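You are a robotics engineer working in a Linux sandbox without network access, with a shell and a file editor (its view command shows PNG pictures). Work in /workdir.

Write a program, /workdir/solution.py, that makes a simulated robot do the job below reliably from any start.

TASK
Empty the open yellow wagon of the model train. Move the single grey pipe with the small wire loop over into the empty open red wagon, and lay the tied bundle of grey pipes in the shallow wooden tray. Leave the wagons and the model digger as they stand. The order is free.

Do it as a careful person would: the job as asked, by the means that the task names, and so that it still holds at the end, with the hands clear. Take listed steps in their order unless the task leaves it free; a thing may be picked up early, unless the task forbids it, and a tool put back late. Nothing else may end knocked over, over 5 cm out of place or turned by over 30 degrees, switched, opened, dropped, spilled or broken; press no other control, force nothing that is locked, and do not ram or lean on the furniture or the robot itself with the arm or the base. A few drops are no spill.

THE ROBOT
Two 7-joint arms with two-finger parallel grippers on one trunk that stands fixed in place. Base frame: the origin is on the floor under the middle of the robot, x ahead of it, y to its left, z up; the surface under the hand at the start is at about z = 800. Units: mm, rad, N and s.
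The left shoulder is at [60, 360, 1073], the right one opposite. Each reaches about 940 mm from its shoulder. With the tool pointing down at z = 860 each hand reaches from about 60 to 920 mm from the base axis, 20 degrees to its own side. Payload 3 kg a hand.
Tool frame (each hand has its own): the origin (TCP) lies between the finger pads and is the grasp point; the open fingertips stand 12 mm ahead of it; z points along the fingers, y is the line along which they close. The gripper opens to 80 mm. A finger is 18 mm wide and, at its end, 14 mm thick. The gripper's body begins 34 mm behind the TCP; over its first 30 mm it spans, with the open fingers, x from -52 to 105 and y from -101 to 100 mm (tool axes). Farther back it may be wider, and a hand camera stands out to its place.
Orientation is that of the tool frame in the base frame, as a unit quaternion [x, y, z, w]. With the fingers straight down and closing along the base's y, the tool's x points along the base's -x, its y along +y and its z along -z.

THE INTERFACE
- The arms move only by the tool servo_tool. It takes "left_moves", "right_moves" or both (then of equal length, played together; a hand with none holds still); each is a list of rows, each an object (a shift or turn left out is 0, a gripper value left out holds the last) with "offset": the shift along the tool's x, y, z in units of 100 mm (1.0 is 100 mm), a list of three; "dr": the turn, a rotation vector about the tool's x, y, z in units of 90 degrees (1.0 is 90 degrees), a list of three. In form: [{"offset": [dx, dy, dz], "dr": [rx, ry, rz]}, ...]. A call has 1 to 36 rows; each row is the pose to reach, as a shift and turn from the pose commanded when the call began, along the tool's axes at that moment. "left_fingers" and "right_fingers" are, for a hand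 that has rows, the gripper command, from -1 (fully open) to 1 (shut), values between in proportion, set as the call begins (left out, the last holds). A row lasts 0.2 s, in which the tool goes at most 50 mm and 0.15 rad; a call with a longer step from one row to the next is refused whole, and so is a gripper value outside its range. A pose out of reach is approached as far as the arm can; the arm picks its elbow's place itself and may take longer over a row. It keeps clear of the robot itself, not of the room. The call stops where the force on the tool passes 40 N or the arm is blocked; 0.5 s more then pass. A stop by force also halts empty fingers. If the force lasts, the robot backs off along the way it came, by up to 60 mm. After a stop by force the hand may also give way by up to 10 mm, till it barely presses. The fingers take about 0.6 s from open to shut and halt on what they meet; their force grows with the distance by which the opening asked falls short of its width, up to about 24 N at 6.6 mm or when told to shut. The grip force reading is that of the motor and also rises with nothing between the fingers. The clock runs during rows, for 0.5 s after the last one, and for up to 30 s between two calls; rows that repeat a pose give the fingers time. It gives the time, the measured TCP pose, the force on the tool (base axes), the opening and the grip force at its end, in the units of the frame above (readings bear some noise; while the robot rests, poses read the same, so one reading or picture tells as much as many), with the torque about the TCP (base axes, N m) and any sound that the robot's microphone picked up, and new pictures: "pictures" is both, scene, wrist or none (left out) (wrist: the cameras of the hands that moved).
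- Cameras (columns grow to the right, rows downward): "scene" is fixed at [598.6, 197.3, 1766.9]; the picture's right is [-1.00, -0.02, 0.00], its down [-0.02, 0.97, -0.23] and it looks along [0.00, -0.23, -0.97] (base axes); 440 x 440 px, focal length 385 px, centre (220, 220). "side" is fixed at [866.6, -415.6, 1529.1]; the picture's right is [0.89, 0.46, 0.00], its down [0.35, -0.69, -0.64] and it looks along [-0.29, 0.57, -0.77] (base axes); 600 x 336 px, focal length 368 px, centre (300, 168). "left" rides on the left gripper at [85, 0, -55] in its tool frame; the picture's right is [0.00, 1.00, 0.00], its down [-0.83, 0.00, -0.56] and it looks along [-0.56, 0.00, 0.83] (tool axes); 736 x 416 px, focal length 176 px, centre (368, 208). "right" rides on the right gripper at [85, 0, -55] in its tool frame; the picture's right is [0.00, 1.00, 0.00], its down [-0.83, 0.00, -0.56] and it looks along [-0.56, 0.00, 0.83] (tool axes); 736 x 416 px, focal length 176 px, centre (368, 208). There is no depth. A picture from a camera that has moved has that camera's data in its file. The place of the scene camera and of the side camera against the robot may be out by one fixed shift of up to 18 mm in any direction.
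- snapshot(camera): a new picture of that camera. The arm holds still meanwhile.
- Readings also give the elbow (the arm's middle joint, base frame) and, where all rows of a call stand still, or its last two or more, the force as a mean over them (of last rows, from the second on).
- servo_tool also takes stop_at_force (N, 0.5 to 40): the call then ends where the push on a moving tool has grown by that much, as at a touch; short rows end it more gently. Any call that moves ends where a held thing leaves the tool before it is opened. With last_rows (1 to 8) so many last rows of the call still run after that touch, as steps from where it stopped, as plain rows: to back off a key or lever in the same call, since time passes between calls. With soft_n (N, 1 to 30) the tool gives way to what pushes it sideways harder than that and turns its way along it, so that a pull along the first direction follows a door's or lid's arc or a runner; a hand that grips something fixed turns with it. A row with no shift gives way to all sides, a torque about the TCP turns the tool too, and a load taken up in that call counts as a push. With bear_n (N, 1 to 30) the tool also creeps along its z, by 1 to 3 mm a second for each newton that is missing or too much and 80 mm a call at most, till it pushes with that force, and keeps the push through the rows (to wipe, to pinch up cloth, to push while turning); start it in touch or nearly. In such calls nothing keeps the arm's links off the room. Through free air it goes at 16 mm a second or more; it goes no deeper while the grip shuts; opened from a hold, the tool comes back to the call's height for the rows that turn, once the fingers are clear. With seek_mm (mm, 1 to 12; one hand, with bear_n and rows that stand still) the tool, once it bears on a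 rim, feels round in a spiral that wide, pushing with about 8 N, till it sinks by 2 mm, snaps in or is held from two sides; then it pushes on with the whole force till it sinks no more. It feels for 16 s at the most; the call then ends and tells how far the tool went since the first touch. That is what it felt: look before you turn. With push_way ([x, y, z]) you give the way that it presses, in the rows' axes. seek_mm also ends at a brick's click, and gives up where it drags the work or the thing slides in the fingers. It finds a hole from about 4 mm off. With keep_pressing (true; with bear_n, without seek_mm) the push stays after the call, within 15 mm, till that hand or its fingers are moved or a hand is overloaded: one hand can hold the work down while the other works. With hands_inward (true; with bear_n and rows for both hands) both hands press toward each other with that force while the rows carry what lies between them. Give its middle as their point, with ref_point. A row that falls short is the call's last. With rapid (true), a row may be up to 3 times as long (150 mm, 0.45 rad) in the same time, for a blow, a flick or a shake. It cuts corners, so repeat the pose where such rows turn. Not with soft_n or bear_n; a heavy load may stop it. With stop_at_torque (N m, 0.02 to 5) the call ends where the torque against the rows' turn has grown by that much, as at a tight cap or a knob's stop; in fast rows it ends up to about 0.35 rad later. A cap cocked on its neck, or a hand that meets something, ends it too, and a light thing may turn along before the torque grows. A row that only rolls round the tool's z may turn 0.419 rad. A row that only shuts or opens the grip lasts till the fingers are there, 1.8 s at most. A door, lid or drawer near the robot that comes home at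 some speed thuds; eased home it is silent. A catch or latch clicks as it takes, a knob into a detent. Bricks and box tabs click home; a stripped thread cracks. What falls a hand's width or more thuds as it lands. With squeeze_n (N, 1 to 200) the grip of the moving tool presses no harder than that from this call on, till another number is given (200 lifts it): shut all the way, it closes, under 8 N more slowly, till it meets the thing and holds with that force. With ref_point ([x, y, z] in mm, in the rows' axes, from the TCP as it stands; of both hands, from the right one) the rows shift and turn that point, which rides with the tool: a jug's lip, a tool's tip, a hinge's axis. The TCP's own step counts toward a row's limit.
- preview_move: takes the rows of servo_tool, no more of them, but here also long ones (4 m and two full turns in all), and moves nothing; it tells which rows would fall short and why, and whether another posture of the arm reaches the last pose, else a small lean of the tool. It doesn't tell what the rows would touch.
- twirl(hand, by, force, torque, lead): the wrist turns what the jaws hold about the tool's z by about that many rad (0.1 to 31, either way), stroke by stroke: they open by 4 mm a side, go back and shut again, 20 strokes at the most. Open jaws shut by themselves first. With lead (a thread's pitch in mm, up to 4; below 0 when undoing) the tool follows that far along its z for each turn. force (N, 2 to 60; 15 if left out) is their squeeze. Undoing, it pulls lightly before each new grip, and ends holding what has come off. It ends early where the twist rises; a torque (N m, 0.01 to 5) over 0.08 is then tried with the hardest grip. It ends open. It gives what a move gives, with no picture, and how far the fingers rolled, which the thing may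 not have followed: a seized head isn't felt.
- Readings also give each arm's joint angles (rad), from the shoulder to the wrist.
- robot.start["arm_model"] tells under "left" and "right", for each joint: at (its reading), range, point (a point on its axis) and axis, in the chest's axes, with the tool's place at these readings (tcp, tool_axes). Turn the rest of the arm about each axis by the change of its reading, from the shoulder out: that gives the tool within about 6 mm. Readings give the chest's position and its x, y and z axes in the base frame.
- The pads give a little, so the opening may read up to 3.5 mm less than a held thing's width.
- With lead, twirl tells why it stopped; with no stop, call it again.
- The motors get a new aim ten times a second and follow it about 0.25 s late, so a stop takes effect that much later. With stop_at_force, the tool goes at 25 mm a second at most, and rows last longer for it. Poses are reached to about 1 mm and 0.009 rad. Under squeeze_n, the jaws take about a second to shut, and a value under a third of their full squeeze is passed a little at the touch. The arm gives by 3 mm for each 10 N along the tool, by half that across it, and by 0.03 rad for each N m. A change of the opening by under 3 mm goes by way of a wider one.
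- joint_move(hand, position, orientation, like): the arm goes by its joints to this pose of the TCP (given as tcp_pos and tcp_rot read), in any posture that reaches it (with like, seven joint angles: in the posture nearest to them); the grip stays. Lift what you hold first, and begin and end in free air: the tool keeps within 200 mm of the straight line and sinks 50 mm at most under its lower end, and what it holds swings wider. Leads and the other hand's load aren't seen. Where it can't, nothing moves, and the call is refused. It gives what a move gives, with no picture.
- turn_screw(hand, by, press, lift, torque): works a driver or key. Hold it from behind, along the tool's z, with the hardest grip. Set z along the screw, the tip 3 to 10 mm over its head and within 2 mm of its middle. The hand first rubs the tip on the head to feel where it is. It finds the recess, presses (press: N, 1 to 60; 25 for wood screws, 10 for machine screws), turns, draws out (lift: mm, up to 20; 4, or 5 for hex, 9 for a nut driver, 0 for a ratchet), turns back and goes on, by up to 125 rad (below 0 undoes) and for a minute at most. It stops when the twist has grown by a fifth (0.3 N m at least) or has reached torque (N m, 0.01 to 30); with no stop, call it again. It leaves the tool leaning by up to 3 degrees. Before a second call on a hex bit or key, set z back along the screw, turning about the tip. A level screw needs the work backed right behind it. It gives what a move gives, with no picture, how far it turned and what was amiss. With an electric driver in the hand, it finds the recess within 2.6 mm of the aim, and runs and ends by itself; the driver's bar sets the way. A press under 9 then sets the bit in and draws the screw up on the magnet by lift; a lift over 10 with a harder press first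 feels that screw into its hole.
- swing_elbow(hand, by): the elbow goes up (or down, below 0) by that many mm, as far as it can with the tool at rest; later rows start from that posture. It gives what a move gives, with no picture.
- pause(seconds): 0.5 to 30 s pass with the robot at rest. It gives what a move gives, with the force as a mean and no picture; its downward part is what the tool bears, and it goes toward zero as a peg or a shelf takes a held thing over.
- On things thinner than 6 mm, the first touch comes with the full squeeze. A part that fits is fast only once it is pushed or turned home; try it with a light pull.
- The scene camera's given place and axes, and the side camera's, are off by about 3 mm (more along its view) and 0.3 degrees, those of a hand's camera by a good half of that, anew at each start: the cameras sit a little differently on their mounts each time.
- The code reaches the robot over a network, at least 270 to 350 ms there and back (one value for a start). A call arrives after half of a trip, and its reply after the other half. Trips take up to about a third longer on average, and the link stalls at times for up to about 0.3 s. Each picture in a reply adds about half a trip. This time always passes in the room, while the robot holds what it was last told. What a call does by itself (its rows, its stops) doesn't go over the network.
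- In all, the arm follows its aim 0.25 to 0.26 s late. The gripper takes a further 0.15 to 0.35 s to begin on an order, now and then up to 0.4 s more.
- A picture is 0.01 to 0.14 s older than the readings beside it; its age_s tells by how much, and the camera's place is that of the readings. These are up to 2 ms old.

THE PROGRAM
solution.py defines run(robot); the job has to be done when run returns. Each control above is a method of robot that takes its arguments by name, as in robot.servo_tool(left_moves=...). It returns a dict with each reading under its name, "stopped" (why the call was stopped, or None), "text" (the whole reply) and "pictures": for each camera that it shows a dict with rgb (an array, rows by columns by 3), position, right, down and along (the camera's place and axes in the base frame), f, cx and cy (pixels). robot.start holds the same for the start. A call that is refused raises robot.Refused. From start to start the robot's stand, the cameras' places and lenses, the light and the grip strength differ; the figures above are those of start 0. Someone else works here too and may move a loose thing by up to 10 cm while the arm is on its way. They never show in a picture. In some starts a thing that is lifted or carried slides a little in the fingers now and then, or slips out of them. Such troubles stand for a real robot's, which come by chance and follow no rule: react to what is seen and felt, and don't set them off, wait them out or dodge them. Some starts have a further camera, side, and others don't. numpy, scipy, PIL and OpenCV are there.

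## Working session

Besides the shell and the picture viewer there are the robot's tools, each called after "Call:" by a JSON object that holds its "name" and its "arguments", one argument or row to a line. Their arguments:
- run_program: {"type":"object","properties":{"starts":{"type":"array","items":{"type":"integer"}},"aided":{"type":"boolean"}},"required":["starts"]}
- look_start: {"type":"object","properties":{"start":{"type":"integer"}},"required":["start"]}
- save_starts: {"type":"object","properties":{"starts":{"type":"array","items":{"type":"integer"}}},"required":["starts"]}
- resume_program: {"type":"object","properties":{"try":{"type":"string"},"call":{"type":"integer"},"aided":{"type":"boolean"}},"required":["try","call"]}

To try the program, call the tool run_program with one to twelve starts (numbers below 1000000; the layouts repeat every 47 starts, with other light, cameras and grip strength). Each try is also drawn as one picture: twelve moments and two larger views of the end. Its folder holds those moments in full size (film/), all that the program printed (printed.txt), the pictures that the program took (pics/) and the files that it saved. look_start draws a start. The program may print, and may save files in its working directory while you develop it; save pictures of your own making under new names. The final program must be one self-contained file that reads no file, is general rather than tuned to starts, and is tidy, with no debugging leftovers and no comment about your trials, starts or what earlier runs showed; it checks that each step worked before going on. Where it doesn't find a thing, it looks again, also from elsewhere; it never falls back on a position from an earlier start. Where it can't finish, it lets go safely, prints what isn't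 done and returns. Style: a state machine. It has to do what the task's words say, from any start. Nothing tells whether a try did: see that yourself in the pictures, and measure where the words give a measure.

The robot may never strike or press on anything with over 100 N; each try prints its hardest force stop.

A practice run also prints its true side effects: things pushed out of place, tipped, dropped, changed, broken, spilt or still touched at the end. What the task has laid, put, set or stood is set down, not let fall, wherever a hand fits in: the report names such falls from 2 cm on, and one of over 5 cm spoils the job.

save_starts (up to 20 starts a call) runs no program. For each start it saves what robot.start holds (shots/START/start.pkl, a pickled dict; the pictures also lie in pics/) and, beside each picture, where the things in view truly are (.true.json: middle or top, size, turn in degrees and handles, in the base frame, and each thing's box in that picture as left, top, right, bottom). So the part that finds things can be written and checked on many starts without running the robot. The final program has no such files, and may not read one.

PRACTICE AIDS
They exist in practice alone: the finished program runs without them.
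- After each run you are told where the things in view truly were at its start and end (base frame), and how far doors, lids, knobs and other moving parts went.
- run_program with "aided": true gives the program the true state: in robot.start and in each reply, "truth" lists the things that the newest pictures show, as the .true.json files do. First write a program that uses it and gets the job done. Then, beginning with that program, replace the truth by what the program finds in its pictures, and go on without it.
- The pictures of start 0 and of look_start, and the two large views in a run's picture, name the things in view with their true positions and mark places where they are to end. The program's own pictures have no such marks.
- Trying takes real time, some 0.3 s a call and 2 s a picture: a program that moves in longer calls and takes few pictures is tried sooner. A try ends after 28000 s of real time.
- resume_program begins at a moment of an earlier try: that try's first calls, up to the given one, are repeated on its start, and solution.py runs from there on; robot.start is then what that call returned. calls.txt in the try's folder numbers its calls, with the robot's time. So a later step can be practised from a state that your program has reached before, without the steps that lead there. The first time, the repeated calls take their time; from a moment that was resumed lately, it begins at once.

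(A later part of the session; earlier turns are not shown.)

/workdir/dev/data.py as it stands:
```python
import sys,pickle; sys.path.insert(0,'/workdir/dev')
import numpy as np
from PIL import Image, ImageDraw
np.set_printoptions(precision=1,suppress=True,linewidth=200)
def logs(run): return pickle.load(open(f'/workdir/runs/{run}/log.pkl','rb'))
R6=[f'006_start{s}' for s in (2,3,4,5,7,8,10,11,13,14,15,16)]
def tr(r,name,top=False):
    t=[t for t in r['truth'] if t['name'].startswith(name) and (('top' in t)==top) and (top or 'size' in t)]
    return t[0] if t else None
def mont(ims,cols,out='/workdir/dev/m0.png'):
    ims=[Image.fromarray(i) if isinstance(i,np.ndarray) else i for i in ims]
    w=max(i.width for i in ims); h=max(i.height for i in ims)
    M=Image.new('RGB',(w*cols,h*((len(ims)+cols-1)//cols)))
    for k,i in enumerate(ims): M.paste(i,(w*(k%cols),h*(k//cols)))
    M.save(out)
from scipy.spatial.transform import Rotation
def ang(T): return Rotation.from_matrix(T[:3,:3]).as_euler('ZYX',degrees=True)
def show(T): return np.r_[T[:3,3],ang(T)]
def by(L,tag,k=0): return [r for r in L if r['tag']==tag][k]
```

Call:
{"name": "run_program", "arguments": {
  "starts": [18,21,28,29,30,31],
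  "aided": true
}}

```text
start 18: the program ran to its end; ended at 338 s after 150 calls; force stops 0; side effects: none; picture: runs/019_start18/film.png
truly, at the start (base frame, mm): pipe with the small wire loop middle [763.0, 245.0, 871.0], turned -90.0 degrees; red wagon bed top [744.0, -76.0, 852.0], turned -90.0 degrees; tied bundle of pipes middle [727.0, 233.0, 872.0], turned -90.0 degrees; pipe tray top [500.0, -100.0, 803.0], turned -90.0 degrees; lifting hook middle [758.0, -57.0, 983.0], turned to -0.0 degrees (shut 0.0, open 70.0); bucket link middle [770.0, -60.0, 1012.0], turned to 0.0 degrees (shut 0.0, open 80.0); bucket rocker middle [782.0, -63.0, 1019.0], turned to -0.0 degrees (shut 0.0, open 80.0); digger coupler middle [777.0, -61.0, 996.0], turned to -0.0 degrees (shut 0.0, open 22.0); servo push rod middle [800.0, -82.0, 1043.0], turned to 0.0 degrees (shut 0.0, open 80.0); brown digger bucket middle [781.0, -63.0, 969.0], turned -117.0 degrees; digger stick middle [821.0, -73.0, 1053.0], turned to -0.0 degrees (shut 0.0, open 28.0); yellow wagon middle [744.0, 228.0, 840.0], turned -90.0 degrees; pipe tray middle [500.0, -100.0, 810.0], turned -90.0 degrees; red wagon middle [744.0, -75.0, 840.0], turned -90.0 degrees; red wagon coupling loop middle [744.0, -222.0, 833.0], turned to -0.0 degrees (shut 0.0, open 50.0); digger boom middle [867.0, -84.0, 991.0], turned to 20.0 degrees (shut 0.0, open 24.0)
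truly, at the end (base frame, mm): pipe with the small wire loop middle [735.0, -68.0, 871.0], turned -90.0 degrees; red wagon bed top [744.0, -77.0, 852.0], turned -90.0 degrees; tied bundle of pipes middle [503.0, -99.0, 824.0], turned -90.0 degrees; pipe tray top [500.0, -100.0, 803.0], turned -90.0 degrees; pipe tray middle [500.0, -100.0, 810.0], turned -90.0 degrees; bucket link middle [770.0, -60.0, 1012.0], turned to 0.0 degrees (shut 0.0, open 80.0); yellow wagon middle [744.0, 228.0, 840.0], turned -90.0 degrees; digger coupler middle [777.0, -61.0, 996.0], turned to -0.0 degrees (shut 0.0, open 22.0); bucket rocker middle [782.0, -63.0, 1019.0], turned to -0.0 degrees (shut 0.0, open 80.0); yellow wagon first wheelset middle [744.0, 112.0, 823.0], turned to 0.1 degrees (shut 0.0, open 360.0); brown digger bucket middle [781.0, -63.0, 969.0], turned -117.0 degrees; red wagon fourth wheelset middle [744.0, 37.0, 823.0], turned to 3.5 degrees (shut 0.0, open 360.0); servo push rod middle [800.0, -82.0, 1043.0], turned to 0.0 degrees (shut 0.0, open 80.0); yellow wagon third wheelset middle [744.0, 289.0, 823.0], turned to 0.1 degrees (shut 0.0, open 360.0); red wagon third wheelset middle [744.0, -15.0, 823.0], turned to 3.5 degrees (shut 0.0, open 360.0); digger stick middle [821.0, -73.0, 1053.0], turned to -0.0 degrees (shut 0.0, open 28.0)
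truly, parts that move: lifting hook turns from 0 (shut) to 70 (open) degrees: -0 at the start, -0 to -0 on the way, -0 at the end; bucket link turns from 0 (shut) to 80 (open) degrees: 0 at the start, 0 to 0 on the way, 0 at the end; bucket rocker turns from 0 (shut) to 80 (open) degrees: -0 at the start, -0 to -0 on the way, -0 at the end; digger coupler turns from 0 (shut) to 22 (open) degrees: -0 at the start, -0 to -0 on the way, -0 at the end; servo push rod turns from 0 (shut) to 80 (open) degrees: 0 at the start, 0 to 0 on the way, 0 at the end; digger stick turns from 0 (shut) to 28 (open) degrees: -0 at the start, -0 to -0 on the way, -0 at the end; red wagon coupling loop turns from 0 (shut) to 50 (open) degrees: -0 at the start, -0 to -0 on the way, -0 at the end; digger boom turns from 0 (shut) to 24 (open) degrees: 20 at the start, 20 to 20 on the way, 20 at the end
Trouble: the tied bundle slipped out of the fingers.
Trouble: the looped pipe slipped out of the fingers.

start 21: the program ran to its end; ended at 327 s after 159 calls; force stops 0; side effects: none; picture: runs/019_start21/film.png
truly, at the start (base frame, mm): pipe with the small wire loop middle [713.0, 245.0, 871.0], turned -90.0 degrees; red wagon bed top [694.0, -76.0, 852.0], turned -90.0 degrees; tied bundle of pipes middle [677.0, 233.0, 872.0], turned -90.0 degrees; pipe tray top [450.0, -100.0, 803.0], turned -90.0 degrees; lifting hook middle [708.0, -57.0, 983.0], turned to -0.0 degrees (shut 0.0, open 70.0); pipe tray middle [450.0, -100.0, 810.0], turned -90.0 degrees; bucket link middle [720.0, -60.0, 1012.0], turned to 0.0 degrees (shut 0.0, open 80.0); digger coupler middle [727.0, -61.0, 996.0], turned to -0.0 degrees (shut 0.0, open 22.0); bucket rocker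 middle [732.0, -63.0, 1019.0], turned to -0.0 degrees (shut 0.0, open 80.0); brown digger bucket middle [731.0, -63.0, 969.0], turned -117.0 degrees; servo push rod middle [750.0, -82.0, 1043.0], turned to 0.0 degrees (shut 0.0, open 80.0); red wagon coupling loop middle [694.0, -222.0, 833.0], turned to -0.0 degrees (shut 0.0, open 50.0); digger stick middle [771.0, -73.0, 1053.0], turned to -0.0 degrees (shut 0.0, open 28.0); red wagon middle [694.0, -75.0, 840.0], turned -90.0 degrees; yellow wagon middle [694.0, 228.0, 840.0], turned -90.0 degrees; digger boom middle [817.0, -84.0, 991.0], turned to 20.0 degrees (shut 0.0, open 24.0)
truly, at the end (base frame, mm): pipe with the small wire loop middle [693.0, -66.0, 869.0], turned -90.0 degrees; red wagon bed top [694.0, -77.0, 852.0], turned -90.0 degrees; tied bundle of pipes middle [454.0, -99.0, 824.0], turned -89.0 degrees; pipe tray top [450.0, -100.0, 803.0], turned -90.0 degrees; bucket link middle [720.0, -60.0, 1012.0], turned to 0.0 degrees (shut 0.0, open 80.0); yellow wagon middle [694.0, 228.0, 840.0], turned -90.0 degrees; bucket rocker middle [732.0, -63.0, 1019.0], turned to -0.0 degrees (shut 0.0, open 80.0); digger coupler middle [727.0, -61.0, 996.0], turned to -0.0 degrees (shut 0.0, open 22.0); yellow wagon coupling loop middle [694.0, 81.0, 833.0], turned to -0.0 degrees (shut 0.0, open 50.0); brown digger bucket middle [731.0, -63.0, 969.0], turned -117.0 degrees; yellow wagon first wheelset middle [694.0, 112.0, 823.0], turned to 0.8 degrees (shut 0.0, open 360.0); servo push rod middle [750.0, -82.0, 1043.0], turned to 0.0 degrees (shut 0.0, open 80.0); red wagon fourth wheelset middle [694.0, 38.0, 823.0], turned to 1.5 degrees (shut 0.0, open 360.0); pipe tray middle [450.0, -100.0, 810.0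], turned -90.0 degrees; digger stick middle [771.0, -73.0, 1053.0], turned to -0.0 degrees (shut 0.0, open 28.0); green locomotive middle [694.0, -619.0, 871.0], turned -90.0 degrees
truly, parts that move: lifting hook turns from 0 (shut) to 70 (open) degrees: -0 at the start, -0 to -0 on the way, -0 at the end; bucket link turns from 0 (shut) to 80 (open) degrees: 0 at the start, 0 to 0 on the way, 0 at the end; digger coupler turns from 0 (shut) to 22 (open) degrees: -0 at the start, -0 to -0 on the way, -0 at the end; bucket rocker turns from 0 (shut) to 80 (open) degrees: -0 at the start, -0 to -0 on the way, -0 at the end; servo push rod turns from 0 (shut) to 80 (open) degrees: 0 at the start, 0 to 0 on the way, 0 at the end; red wagon coupling loop turns from 0 (shut) to 50 (open) degrees: -0 at the start, -0 to -0 on the way, -0 at the end; digger stick turns from 0 (shut) to 28 (open) degrees: -0 at the start, -0 to -0 on the way, -0 at the end; digger boom turns from 0 (shut) to 24 (open) degrees: 20 at the start, 20 to 20 on the way, 20 at the end
Trouble: the tied bundle slipped out of the fingers.
Trouble: the looped pipe slipped out of the fingers.

start 28: the program ran to its end; ended at 626 s after 312 calls; force stops 0; side effects: none; picture: runs/019_start28/film.png
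truly, at the start (base frame, mm): pipe with the small wire loop middle [713.0, 195.0, 871.0], turned -90.0 degrees; red wagon bed top [694.0, -126.0, 852.0], turned -90.0 degrees; tied bundle of pipes middle [677.0, 183.0, 872.0], turned -90.0 degrees; pipe tray top [450.0, -150.0, 803.0], turned -90.0 degrees; servo push rod middle [750.0, -132.0, 1043.0], turned to 0.0 degrees (shut 0.0, open 80.0); bucket link middle [720.0, -110.0, 1012.0], turned to 0.0 degrees (shut 0.0, open 80.0); bucket rocker middle [732.0, -113.0, 1019.0], turned to -0.0 degrees (shut 0.0, open 80.0); lifting hook middle [708.0, -107.0, 983.0], turned to -0.0 degrees (shut 0.0, open 70.0); digger coupler middle [727.0, -111.0, 996.0], turned to -0.0 degrees (shut 0.0, open 22.0); servo horn middle [771.0, -136.0, 1061.0], turned to -0.0 degrees (shut 0.0, open 80.0); brown digger bucket middle [731.0, -113.0, 969.0], turned -117.0 degrees; digger stick middle [771.0, -123.0, 1053.0], turned to -0.0 degrees (shut 0.0, open 28.0); red wagon coupling loop middle [694.0, -272.0, 833.0], turned to -0.0 degrees (shut 0.0, open 50.0); red wagon first wheelset middle [694.0, -241.0, 823.0], turned to 0.0 degrees (shut 0.0, open 360.0); digger boom middle [817.0, -134.0, 991.0], turned to 20.0 degrees (shut 0.0, open 24.0); red wagon middle [694.0, -125.0, 840.0], turned -90.0 degrees
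truly, at the end (base frame, mm): pipe with the small wire loop middle [687.0, -114.0, 871.0], turned -90.0 degrees; red wagon bed top [694.0, -126.0, 852.0], turned -90.0 degrees; tied bundle of pipes middle [438.0, -150.0, 820.0], turned -89.0 degrees; pipe tray top [450.0, -150.0, 803.0], turned -90.0 degrees; yellow wagon middle [694.0, 178.0, 840.0], turned -90.0 degrees; yellow wagon first wheelset middle [694.0, 62.0, 823.0], turned to 1.9 degrees (shut 0.0, open 360.0); yellow wagon third wheelset middle [694.0, 238.0, 823.0], turned to 1.9 degrees (shut 0.0, open 360.0); yellow wagon coupling loop middle [694.0, 31.0, 833.0], turned to -0.0 degrees (shut 0.0, open 50.0); lifting hook middle [708.0, -107.0, 983.0], turned to -0.0 degrees (shut 0.0, open 70.0); bucket link middle [720.0, -110.0, 1012.0], turned to 0.0 degrees (shut 0.0, open 80.0); bucket rocker middle [732.0, -113.0, 1019.0], turned to -0.0 degrees (shut 0.0, open 80.0); digger coupler middle [727.0, -111.0, 996.0], turned to -0.0 degrees (shut 0.0, open 22.0); brown digger bucket middle [731.0, -113.0, 969.0], turned -117.0 degrees; servo push rod middle [750.0, -132.0, 1042.0], turned to 0.0 degrees (shut 0.0, open 80.0); model yard hut middle [791.0, 214.0, 875.0], turned -90.0 degrees; pipe tray middle [450.0, -150.0, 810.0], turned -90.0 degrees
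truly, parts that move: servo push rod turns from 0 (shut) to 80 (open) degrees: 0 at the start, 0 to 0 on the way, 0 at the end; bucket link turns from 0 (shut) to 80 (open) degrees: 0 at the start, 0 to 0 on the way, 0 at the end; bucket rocker turns from 0 (shut) to 80 (open) degrees: -0 at the start, -0 to -0 on the way, -0 at the end; lifting hook turns from 0 (shut) to 70 (open) degrees: -0 at the start, -0 to -0 on the way, -0 at the end; digger coupler turns from 0 (shut) to 22 (open) degrees: -0 at the start, -0 to -0 on the way, -0 at the end; servo horn turns from 0 (shut) to 80 (open) degrees: -0 at the start, -0 to -0 on the way, -0 at the end; digger stick turns from 0 (shut) to 28 (open) degrees: -0 at the start, -0 to -0 on the way, -0 at the end; red wagon coupling loop turns from 0 (shut) to 50 (open) degrees: -0 at the start, -0 to -0 on the way, -0 at the end
Trouble: the tied bundle slipped out of the fingers.
Not done: the tied bundle; too many attempts failed.
Trouble: the looped pipe slipped out of the fingers.

start 29: the program ran to its end; ended at 426 s after 172 calls; force stops 1, the hardest at 40 N; side effects: none; picture: runs/019_start29/film.png
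truly, at the start (base frame, mm): pipe with the small wire loop middle [663.0, 195.0, 871.0], turned -90.0 degrees; red wagon bed top [644.0, -126.0, 852.0], turned -90.0 degrees; tied bundle of pipes middle [627.0, 183.0, 872.0], turned -90.0 degrees; pipe tray top [400.0, -150.0, 803.0], turned -90.0 degrees; lifting hook middle [658.0, -107.0, 983.0], turned to -0.0 degrees (shut 0.0, open 70.0); bucket link middle [670.0, -110.0, 1012.0], turned to 0.0 degrees (shut 0.0, open 80.0); bucket rocker middle [682.0, -113.0, 1019.0], turned to -0.0 degrees (shut 0.0, open 80.0); digger coupler middle [677.0, -111.0, 996.0], turned to -0.0 degrees (shut 0.0, open 22.0); brown digger bucket middle [681.0, -113.0, 969.0], turned -117.0 degrees; servo push rod middle [700.0, -132.0, 1043.0], turned to 0.0 degrees (shut 0.0, open 80.0); digger stick middle [721.0, -123.0, 1053.0], turned to -0.0 degrees (shut 0.0, open 28.0); model yard hut middle [741.0, 214.0, 875.0], turned -90.0 degrees; yellow wagon middle [644.0, 178.0, 840.0], turned -90.0 degrees; yellow wagon fourth wheelset middle [644.0, 291.0, 823.0], turned to -0.0 degrees (shut 0.0, open 360.0); red wagon middle [644.0, -125.0, 840.0], turned -90.0 degrees; red wagon coupling loop middle [644.0, -271.0, 833.0], turned to -0.0 degrees (shut 0.0, open 50.0)
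truly, at the end (base frame, mm): pipe with the small wire loop middle [645.0, -127.0, 869.0], turned -90.0 degrees; red wagon bed top [643.0, -138.0, 852.0], turned -90.0 degrees; tied bundle of pipes middle [395.0, -151.0, 824.0], turned -89.0 degrees; pipe tray top [400.0, -150.0, 803.0], turned -90.0 degrees; yellow wagon middle [645.0, 177.0, 840.0], turned -90.0 degrees; yellow wagon first wheelset middle [644.0, 62.0, 823.0], turned to 2.7 degrees (shut 0.0, open 360.0); yellow wagon coupling loop middle [644.0, 31.0, 833.0], turned to -0.0 degrees (shut 0.0, open 50.0); bucket link middle [670.0, -110.0, 1012.0], turned to 0.0 degrees (shut 0.0, open 80.0); bucket rocker middle [682.0, -113.0, 1019.0], turned to -0.0 degrees (shut 0.0, open 80.0); digger coupler middle [677.0, -111.0, 996.0], turned to -0.0 degrees (shut 0.0, open 22.0); yellow wagon fourth wheelset middle [645.0, 290.0, 823.0], turned to 2.6 degrees (shut 0.0, open 360.0); brown digger bucket middle [681.0, -113.0, 969.0], turned -117.0 degrees; model yard hut middle [741.0, 214.0, 875.0], turned -90.0 degrees; red wagon fourth wheelset middle [644.0, -24.0, 823.0], turned to 45.8 degrees (shut 0.0, open 360.0); servo push rod middle [700.0, -132.0, 1043.0], turned to 0.0 degrees (shut 0.0, open 80.0); digger stick middle [721.0, -123.0, 1053.0], turned to -0.0 degrees (shut 0.0, open 28.0)
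truly, parts that move: lifting hook turns from 0 (shut) to 70 (open) degrees: -0 at the start, -0 to -0 on the way, -0 at the end; bucket link turns from 0 (shut) to 80 (open) degrees: 0 at the start, 0 to 0 on the way, 0 at the end; bucket rocker turns from 0 (shut) to 80 (open) degrees: -0 at the start, -0 to -0 on the way, -0 at the end; digger coupler turns from 0 (shut) to 22 (open) degrees: -0 at the start, -0 to -0 on the way, -0 at the end; servo push rod turns from 0 (shut) to 80 (open) degrees: 0 at the start, 0 to 0 on the way, 0 at the end; digger stick turns from 0 (shut) to 28 (open) degrees: -0 at the start, -0 to -0 on the way, -0 at the end; yellow wagon fourth wheelset turns from 0 (shut) to 360 (open) degrees: -0 at the start, -0.4 to 2.6 on the way, 2.6 at the end; red wagon coupling loop turns from 0 (shut) to 50 (open) degrees: -0 at the start, -0 to -0 on the way, -0 at the end
Trouble: the tied bundle slipped out of the fingers.
Trouble: the looped pipe slipped out of the fingers.
Trouble: the looped pipe slipped out of the fingers.
Trouble: the looped pipe slipped out of the fingers.

start 30: the program ran to its end; ended at 277 s after 130 calls; force stops 0; side effects: none; picture: runs/019_start30/film.png
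truly, at the start (base frame, mm): pipe with the small wire loop middle [763.0, 195.0, 871.0], turned -90.0 degrees; red wagon bed top [744.0, -126.0, 852.0], turned -90.0 degrees; tied bundle of pipes middle [727.0, 183.0, 872.0], turned -90.0 degrees; pipe tray top [500.0, -150.0, 803.0], turned -90.0 degrees; red wagon coupling loop middle [744.0, -272.0, 833.0], turned to -0.0 degrees (shut 0.0, open 50.0); bucket link middle [770.0, -110.0, 1012.0], turned to 0.0 degrees (shut 0.0, open 80.0); servo push rod middle [800.0, -132.0, 1043.0], turned to 0.0 degrees (shut 0.0, open 80.0); lifting hook middle [758.0, -107.0, 983.0], turned to -0.0 degrees (shut 0.0, open 70.0); bucket rocker middle [782.0, -113.0, 1019.0], turned to -0.0 degrees (shut 0.0, open 80.0); digger coupler middle [777.0, -111.0, 996.0], turned to -0.0 degrees (shut 0.0, open 22.0); brown digger bucket middle [781.0, -113.0, 969.0], turned -117.0 degrees; servo horn middle [821.0, -136.0, 1061.0], turned to -0.0 degrees (shut 0.0, open 80.0); red wagon first wheelset middle [744.0, -241.0, 823.0], turned to 0.0 degrees (shut 0.0, open 360.0); digger stick middle [821.0, -123.0, 1053.0], turned to -0.0 degrees (shut 0.0, open 28.0); yellow wagon fourth wheelset middle [744.0, 291.0, 823.0], turned to -0.0 degrees (shut 0.0, open 360.0); red wagon middle [744.0, -125.0, 840.0], turned -90.0 degrees
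truly, at the end (base frame, mm): pipe with the small wire loop middle [742.0, -116.0, 869.0], turned -91.0 degrees; red wagon bed top [744.0, -126.0, 852.0], turned -90.0 degrees; tied bundle of pipes middle [507.0, -148.0, 824.0], turned -90.0 degrees; pipe tray top [500.0, -150.0, 803.0], turned -90.0 degrees; yellow wagon middle [744.0, 178.0, 840.0], turned -90.0 degrees; yellow wagon third wheelset middle [744.0, 239.0, 823.0], turned to -0.0 degrees (shut 0.0, open 360.0); yellow wagon first wheelset middle [744.0, 62.0, 823.0], turned to -0.0 degrees (shut 0.0, open 360.0); pipe tray middle [500.0, -150.0, 810.0], turned -90.0 degrees; digger coupler middle [777.0, -111.0, 996.0], turned to -0.0 degrees (shut 0.0, open 22.0); bucket rocker middle [782.0, -113.0, 1019.0], turned to -0.0 degrees (shut 0.0, open 80.0); red wagon fourth wheelset middle [744.0, -12.0, 823.0], turned to -0.4 degrees (shut 0.0, open 360.0); brown digger bucket middle [781.0, -113.0, 969.0], turned -117.0 degrees
truly, parts that move: red wagon coupling loop turns from 0 (shut) to 50 (open) degrees: -0 at the start, -0 to -0 on the way, -0 at the end; bucket link turns from 0 (shut) to 80 (open) degrees: 0 at the start, 0 to 0 on the way, 0 at the end; servo push rod turns from 0 (shut) to 80 (open) degrees: 0 at the start, 0 to 0 on the way, 0 at the end; lifting hook turns from 0 (shut) to 70 (open) degrees: -0 at the start, -0 to -0 on the way, -0 at the end; bucket rocker turns from 0 (shut) to 80 (open) degrees: -0 at the start, -0 to -0 on the way, -0 at the end; digger coupler turns from 0 (shut) to 22 (open) degrees: -0 at the start, -0 to -0 on the way, -0 at the end; servo horn turns from 0 (shut) to 80 (open) degrees: -0 at the start, -0 to -0 on the way, -0 at the end; red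 wagon first wheelset turns from 0 (shut) to 360 (open) degrees: 0 at the start, -0.4 to 0 on the way, -0.4 at the end
Trouble: the tied bundle slipped out of the fingers.

start 31: the program ran to its end; ended at 320 s after 150 calls; force stops 0; side effects: none; picture: runs/019_start31/film.png
truly, at the start (base frame, mm): pipe with the small wire loop middle [663.0, 245.0, 871.0], turned -90.0 degrees; red wagon bed top [644.0, -76.0, 852.0], turned -90.0 degrees; tied bundle of pipes middle [627.0, 233.0, 872.0], turned -90.0 degrees; pipe tray top [400.0, -100.0, 803.0], turned -90.0 degrees; bucket link middle [670.0, -60.0, 1012.0], turned to 0.0 degrees (shut 0.0, open 80.0); lifting hook middle [658.0, -57.0, 983.0], turned to -0.0 degrees (shut 0.0, open 70.0); bucket rocker middle [682.0, -63.0, 1019.0], turned to -0.0 degrees (shut 0.0, open 80.0); digger coupler middle [677.0, -61.0, 996.0], turned to -0.0 degrees (shut 0.0, open 22.0); servo push rod middle [700.0, -82.0, 1043.0], turned to 0.0 degrees (shut 0.0, open 80.0); brown digger bucket middle [681.0, -63.0, 969.0], turned -117.0 degrees; digger stick middle [721.0, -73.0, 1053.0], turned to -0.0 degrees (shut 0.0, open 28.0); red wagon coupling loop middle [644.0, -221.0, 833.0], turned to -0.0 degrees (shut 0.0, open 50.0); yellow wagon middle [644.0, 228.0, 840.0], turned -90.0 degrees; red wagon middle [644.0, -75.0, 840.0], turned -90.0 degrees; pipe tray middle [400.0, -100.0, 810.0], turned -90.0 degrees; digger boom middle [767.0, -84.0, 991.0], turned to 20.0 degrees (shut 0.0, open 24.0)
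truly, at the end (base frame, mm): pipe with the small wire loop middle [639.0, -67.0, 871.0], turned -91.0 degrees; red wagon bed top [644.0, -78.0, 852.0], turned -90.0 degrees; tied bundle of pipes middle [396.0, -102.0, 824.0], turned -90.0 degrees; pipe tray top [400.0, -100.0, 803.0], turned -90.0 degrees; bucket link middle [670.0, -60.0, 1012.0], turned to 0.0 degrees (shut 0.0, open 80.0); bucket rocker middle [682.0, -63.0, 1019.0], turned to -0.0 degrees (shut 0.0, open 80.0); digger coupler middle [677.0, -61.0, 996.0], turned to -0.0 degrees (shut 0.0, open 22.0); yellow wagon middle [644.0, 228.0, 840.0], turned -90.0 degrees; brown digger bucket middle [681.0, -63.0, 969.0], turned -117.0 degrees; yellow wagon first wheelset middle [644.0, 112.0, 823.0], turned to 0.0 degrees (shut 0.0, open 360.0); servo push rod middle [700.0, -82.0, 1043.0], turned to 0.0 degrees (shut 0.0, open 80.0); digger stick middle [721.0, -73.0, 1053.0], turned to -0.0 degrees (shut 0.0, open 28.0); red wagon fourth wheelset middle [644.0, 36.0, 823.0], turned to 8.2 degrees (shut 0.0, open 360.0); yellow wagon third wheelset middle [644.0, 289.0, 823.0], turned to 0.1 degrees (shut 0.0, open 360.0); green locomotive middle [644.0, -619.0, 871.0], turned -90.0 degrees; red wagon third wheelset middle [644.0, -16.0, 823.0], turned to 8.2 degrees (shut 0.0, open 360.0)
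truly, parts that move: bucket link turns from 0 (shut) to 80 (open) degrees: 0 at the start, 0 to 0 on the way, 0 at the end; lifting hook turns from 0 (shut) to 70 (open) degrees: -0 at the start, -0 to -0 on the way, -0 at the end; bucket rocker turns from 0 (shut) to 80 (open) degrees: -0 at the start, -0 to -0 on the way, -0 at the end; digger coupler turns from 0 (shut) to 22 (open) degrees: -0 at the start, -0 to -0 on the way, -0 at the end; servo push rod turns from 0 (shut) to 80 (open) degrees: 0 at the start, 0 to 0 on the way, 0 at the end; digger stick turns from 0 (shut) to 28 (open) degrees: -0 at the start, -0 to -0 on the way, -0 at the end; red wagon coupling loop turns from 0 (shut) to 50 (open) degrees: -0 at the start, -0 to -0 on the way, -0 at the end; digger boom turns from 0 (shut) to 24 (open) degrees: 20 at the start, 20 to 20 on the way, 20 at the end
Trouble: the tied bundle slipped out of the fingers.
Trouble: the looped pipe slipped out of the fingers.
```

```bash
cd /workdir; python dev/summ.py 019; grep -h INJECT runs/019_start*/out.txt
```

```text
019_start18 Su Sc |b: L A G c6 REC L2 A G c5 D L |p: L A L A G c2 REC L A G c6 D L |b: L W 
    load 1.32 1.21 1.20 1.29 1.27 1.24 1.26 1.07 1.26 | roll 0 | sag 1.5 | cloud 3509 | [84 0 6 0 14 180] spot [11 8] 
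019_start21 Su Sc |b: L A G c5 REC L2 A L2 A G c7 D L |p: L A G c2 REC L A G c7 D L |b: L W 
    load 1.21 0.95 0.94 0.77 0.83 1.07 1.14 1.03 0.95 1.08 | roll 0 | sag 1.0 | cloud 2719 | [0 0.6 6 0 0 174 ] spot [0 0]  [20 0.6 6 0 0 174 ] spot [0 0] 
019_start28 Su Sc |b: L A G c3 REC L A G c8 D L A G c3 D L A G c3 D L A G c3 D L A G c3 D L A G c3 D L A G c3 D L A G c3 D L A G c3 D L A |p: L A G c6 REC L2 A G c4 D L W 
    load 1.21 0.87 1.07 1.05 1.05 1.06 1.09 1.07 1.07 1.07 1.10 1.10 0.83 0.97 0.83 | roll 0 | sag 0.0 | cloud 2881 |
019_start29 Su Sc |b: L A G c REC L A G c9 D L |p: L A G c3 REC L2 A G c2 REC L A G c REC L A G c5 D L |b: L W 
    load 1.25 1.31 1.16 1.14 1.01 1.12 1.03 1.02 0.86 1.16 | roll 0 | sag 3.0 | cloud 2948 | [78 0.8 7.5 -1.5 13.9 173.8] spot [11 8]  [84 0.8 7.5 -0.7 7 174 ] spot [11 8]  [78 0.8 7.5 -0.7 7 174 ] spot [11 0] 
019_start30 Su Sc |b: L A G c7 REC L2 A G c5 D L |p: L A G c7 D L |b: L W 
    load 1.28 1.08 1.19 1.22 1.31 1.16 1.21 | roll 0 | sag 0.25 | cloud 3028 |
019_start31 Su Sc |b: L A G c4 REC L2 A G c7 D L |p: L A G c5 REC L2 A G c4 D L |b: L W 
    load 1.31 1.00 1.03 1.15 1.24 1.10 1.14 1.08 1.15 | roll 0 | sag 1.5 | cloud 3185 | [0 0.6 6 0 0 174 ] spot [0 0] 
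INJECT {'looped pipe': 1, 'tied bundle': 5}
INJECT {'looped pipe': 1, 'tied bundle': 4}
INJECT {'looped pipe': 5, 'tied bundle': 2}
INJECT {'looped pipe': 2, 'tied bundle': 1}
INJECT {'looped pipe': 7, 'tied bundle': 6}
INJECT {'looped pipe': 4, 'tied bundle': 3}
```

```bash
cd /workdir; cut -c1-150 runs/019_start28/out.txt | awk '/DROP/{f=1} f' | grep -E "TRUTH tied|find_load|GRASP|LOWER| o[0-9.]* .*moveG" | sed 's/  */ /g' | awk 'NR<=9 || /find_load/' | head -16; echo; cut -c1-200 runs/019_start29/out.txt | grep -v -E "KNOWN|^CARRY|sag|CHOOSE" | sed 's/pipe with the small wire loop/pipe/; s/  */ /g' | awk '/APPROACH looped/{n++} n>=2' | head -64
```

```text
 TRUTH tied bundle of pipes [601.0, 159.0, 816.0] -88.0 125
 find_load [600.3 157.7 834.2 -89.1 -0.7 10.7] 0.87 0.87 0.87 0.50 0.44 0.44
 GRASP [ 0. 0. 6. 0. 0. 180.] spot [0. 0.] way [590.8 158.2 881.7] [596.1 157.9 853.8] [599.2 157.8 837.5]
 TRUTH tied bundle of pipes [599.0, 159.0, 816.0] -89.0 125
 TRUTH tied bundle of pipes [600.0, 158.0, 900.0] -89.0 125
 TRUTH tied bundle of pipes [582.0, 144.0, 898.0] -89.0 115
 TRUTH tied bundle of pipes [536.0, 96.0, 855.0] -89.0 114
 TRUTH tied bundle of pipes [491.0, 48.0, 855.0] -89.0 115
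 TRUTH tied bundle of pipes [446.0, -1.0, 854.0] -90.0 114
 find_load [ 445.6 -150.2 837.6 -89.8 -0.5 14.5] 1.07 1.07 1.07 1.07 0.93 0.73
 find_load [ 448.2 -149.7 839.4 -89.7 -0.1 15.2] 1.05 1.05 1.05 1.05 0.89 0.71
 find_load [ 445.3 -152.7 837.9 -90.1 -0.4 15.1] 1.05 1.05 1.02 0.99 0.90 0.72
 find_load [ 445.8 -149.2 838.7 -89.4 -0.3 14.4] 1.06 1.06 1.04 1.00 0.93 0.72
 find_load [ 437.3 -151.4 838.6 -90.7 -0.7 12.1] 1.09 1.09 1.09 1.09 0.93 0.75
 find_load [ 447.5 -151.5 838. -90.1 0.1 14.8] 1.07 1.07 1.06 1.06 0.90 0.71
 find_load [ 446.5 -150.9 837.2 -89.5 -0.6 14.1] 1.07 1.07 1.07 1.07 0.72 0.72

APPROACH looped pipe
 107 move t244.2 [650. 231.7 913.3 88.2 19.3 173.4] o29.9 g0.1 F[-0.2, 1.0, -0.7] 
 108 look t245.2 [650. 231.6 913.4 88.2 19.3 173.4] o29.9 g0.0 F[0.1, 0.5, 0.6] 
 GRASP [ 78. 0.8 7.5 -1.5 13.9 173.8] spot [11. 8.] way [647.8 235. 912.3] [647.8 232.3 884.3] [647.8 231.6 876.4] [639.8 231.6 876.4] [643.8 230.8 867.5]
GRIP looped pipe
 109 moveG t247.8 [647. 233.3 883.7 87.8 19.4 173.6] o29.9 g0.1 F[-0.5, -0.5, 0.2] 
 110 moveG t249.1 [647. 233.5 884.6 87.8 19.4 173.6] o29.9 g0.1 F[-0.1, 0.5, 0.2] 
 111 moveG t250.3 [648. 233.2 884.6 88.3 19.3 173.6] o29.9 g0.1 F[0.9, 0.3, -0.1] 
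 112 moveG t251.7 [647.6 230.9 875.7 87.7 19.3 173.5] o29.9 g0.1 F[0.2, -0.3, 0.2] 
 113 moveG t252.9 [647.1 231.3 876.1 88.1 19.3 173.9] o29.9 g0.1 F[-0.5, 0.1, 0.2] 
 114 moveG t254.2 [648.1 231.2 876.2 88.1 19.3 173.9] o29.9 g0.1 F[0.0, 0.4, 0.6] 
 115 moveG t255.6 [639.2 232.9 876.5 88.1 19.3 173.4] o29.9 g0.1 F[-0.2, -0.2, -0.1] 
 TRUTH pipe [651.0, 155.0, 875.0] -90.0 36
 116 moveG t256.8 [640.3 231.6 876.5 88.1 19.3 173.4] o29.9 g0.0 F[0.4, 0.4, -0.1] 
 117 moveG t258.0 [640.4 231.6 876.5 87.7 19.3 174. ] o29.9 g0.0 F[-0.6, 0.6, 0.5] 
 118 moveG t259.6 [642.4 231. 869.1 88. 19.8 173.6] o29.8 g0.0 F[0.1, 0.0, 0.3] stopped in row 2 (left hand): the force on the tool changed by as much as was asked; the commanded pose now li
 119 move t261.8 [642.3 230.9 869.2 88. 19.8 173.6] o19.2 g35.9 F[0.9, -0.2, 0.5] 
 TRUTH pipe [650.0, 155.0, 875.0] -90.0 42
 120 move t264.0 [643.3 230.6 904.4 88. 19.8 173.6] o19.2 g35.4 F[1.1, -0.3, -0.9] 
 TRUTH pipe [650.0, 154.0, 910.0] -90.0 42
 121 look t265.1 [643.2 230.6 904.2 88. 19.8 173.6] o19.2 g36.2 F[0.2, 0.2, -1.2] 
 122 move t266.9 [639.4 190.1 903.5 88. 20.8 173.5] o0.9 g0.1 F[-0.2, -0.7, 0.6] 
 TRUTH pipe [641.0, 116.0, 877.0] -89.0 20
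 123 look t268.0 [639.5 190.4 903.6 88.1 20.8 173.5] o0.0 g27.7 F[-0.6, 0.0, -0.1] stopped in row 1 (left hand): the held thing left the tool; the commanded pose is now the measured one
 TRUTH pipe [646.0, 116.0, 876.0] -89.0 36
PRINT Trouble: the looped pipe slipped out of the fingers.
RECOVER looped pipe
 124 move t269.8 [636.4 203.4 935.4 88.1 20.8 173.5] o0.0 g27.8 F[-0.6, 0.7, -0.4] 
LOCATE looped pipe
 125 move t271.7 [ 602.6 112.5 1040.3 89.8 -0.2 -179.9] o79.7 g0.0 F[-0.9, 0.3, 1.1] 
 126 look t272.8 [ 602.9 112.6 1040.2 89.8 -0.1 -179.9] o79.7 g0.0 F[0.4, 0.7, 0.4] 
 127 move t274.6 [ 678.1 113.1 1040.7 89.4 -0.1 179.9] o79.7 g0.0 F[-0.6, 0.6, -0.2] 
 128 look t275.6 [ 678.1 113.1 1040.6 89.4 -0.1 179.9] o79.7 g0.0 F[0.1, -0.7, 0.5] 
 find_box yellow [644.7 179.3 -89.4] 0.43 0.33
 find_load [641.1 112.9 865.3 -88.5 -5.8 0.1] 1.03 1.03 1.03 1.03 0.96 0.96
APPROACH looped pipe
 129 move t307.8 [635.8 201.1 913.8 90.9 12.8 173.8] o29.8 g0.0 F[-0.2, -0.5, -0.4] 
 130 look t308.9 [635.7 200.7 914. 90.8 12.7 173.9] o29.8 g0.1 F[0.2, 0.2, 0.5] 
 GRASP [ 84. 0.8 7.5 -0.7 7. 174. ] spot [11. 8.] way [637.8 201.7 911.7] [638. 198.8 883. ] [638. 197.2 867. ]
GRIP looped pipe
 131 moveG t311.5 [637.6 197.5 881.2 90.8 12.7 173.9] o29.8 g0.1 F[0.6, 0.2, -0.1] 
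 132 moveG t312.7 [638.4 198.2 881.9 90.7 12.8 173.5] o29.8 g0.0 F[-0.4, 0.8, 0.3] 
 133 moveG t314.0 [637.4 198.6 883. 90.9 12.8 173.8] o29.8 g0.0 F[0.4, 0.4, 0.2] 
 134 moveG t315.8 [639.2 196.9 868.3 90.9 12.8 173.8] o29.8 g0.1 F[-0.3, 0.7, 0.4] stopped in row 3 (left hand): the force on the tool changed by as much as was asked; the commanded pose now li
 135 move t318.0 [639.2 196.9 868.3 90.9 12.8 173.8] o19.6 g35.9 F[0.4, 0.4, 0.5] 
 TRUTH pipe [648.0, 116.0, 876.0] -88.0 37
 136 move t320.4 [638.8 195.4 903.5 90.9 12.8 174. ] o0.1 g28.0 F[-0.3, 0.2, -0.6] stopped in row 6 (left hand): the held thing left the tool; the commanded pose is now the measured one
 137 look t321.4 [638.7 195.4 903.4 90.9 12.7 173.9] o0.1 g28.1 F[0.4, 0.0, 0.3] 
PRINT Trouble: the looped pipe slipped out of the fingers.
RECOVER looped pipe
 138 move t323.3 [634.4 202.9 936.9 90.9 12.7 173.9] o0.1 g27.8 F[0.1, 0.0, 0.9] 
LOCATE looped pipe
 139 move t325.2 [ 603.3 111.1 1040.1 91.5 0. 179.8] o80.2 g0.0 F[0.1, -0.6, 0.4] 
 140 look t326.2 [ 603.4 111.3 1039.8 91.5 0.1 179.8] o80.2 g0.1 F[0.9, -0.8, 0.1] 
 141 move t328.0 [ 679.5 112.4 1039.6 91.9 -0. -179.7] o80.2 g0.2 F[0.2, 0.1, 1.1] 
 142 look t329.1 [ 679.4 112.3 1039. 91.9 -0. -179.7] o80.2 g0.1 F[-0.7, 0.0, -0.8] 
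 find_box yellow [644.7 179.9 -89.5] 0.43 0.33
 find_load [641.8 113.4 864.8 -87.6 -6.1 -0.1] 1.02 1.02 1.02 1.02 0.95 0.95
APPROACH looped pipe
 143 move t361.1 [638.2 196.1 911.4 91.7 13.1 173.8] o30.3 g0.0 F[0.2, 0.1, 1.2] 
 144 look t362.1 [638.3 195.9 911.5 91.7 13. 173.9] o30.3 g0.0 F[-0.6, -0.6, 0.7] 
 GRASP [ 78. 0.8 7.5 -0.7 7. 174. ] spot [11. 0.] way [637.6 196.5 911.2] [637.7 193.4 882.5] [637.7 191.7 866.5]
GRIP looped pipe
 145 moveG t364.6 [638.9 193.8 881.8 91.7 13. 173.9] o30.3 g0.1 F[-0.5, 0.5, 0.6] 
```

```bash
cd /workdir/dev; python - <<'E'
from data import *
L=logs('019_start28'); R=[r for r in L if r['tag']=='locate']
mont([cv[40:380,180:560] for cv in [r['pictures']['left']['rgb'] for r in R[2:8]]],3)
E
```

```text
(no output)
```

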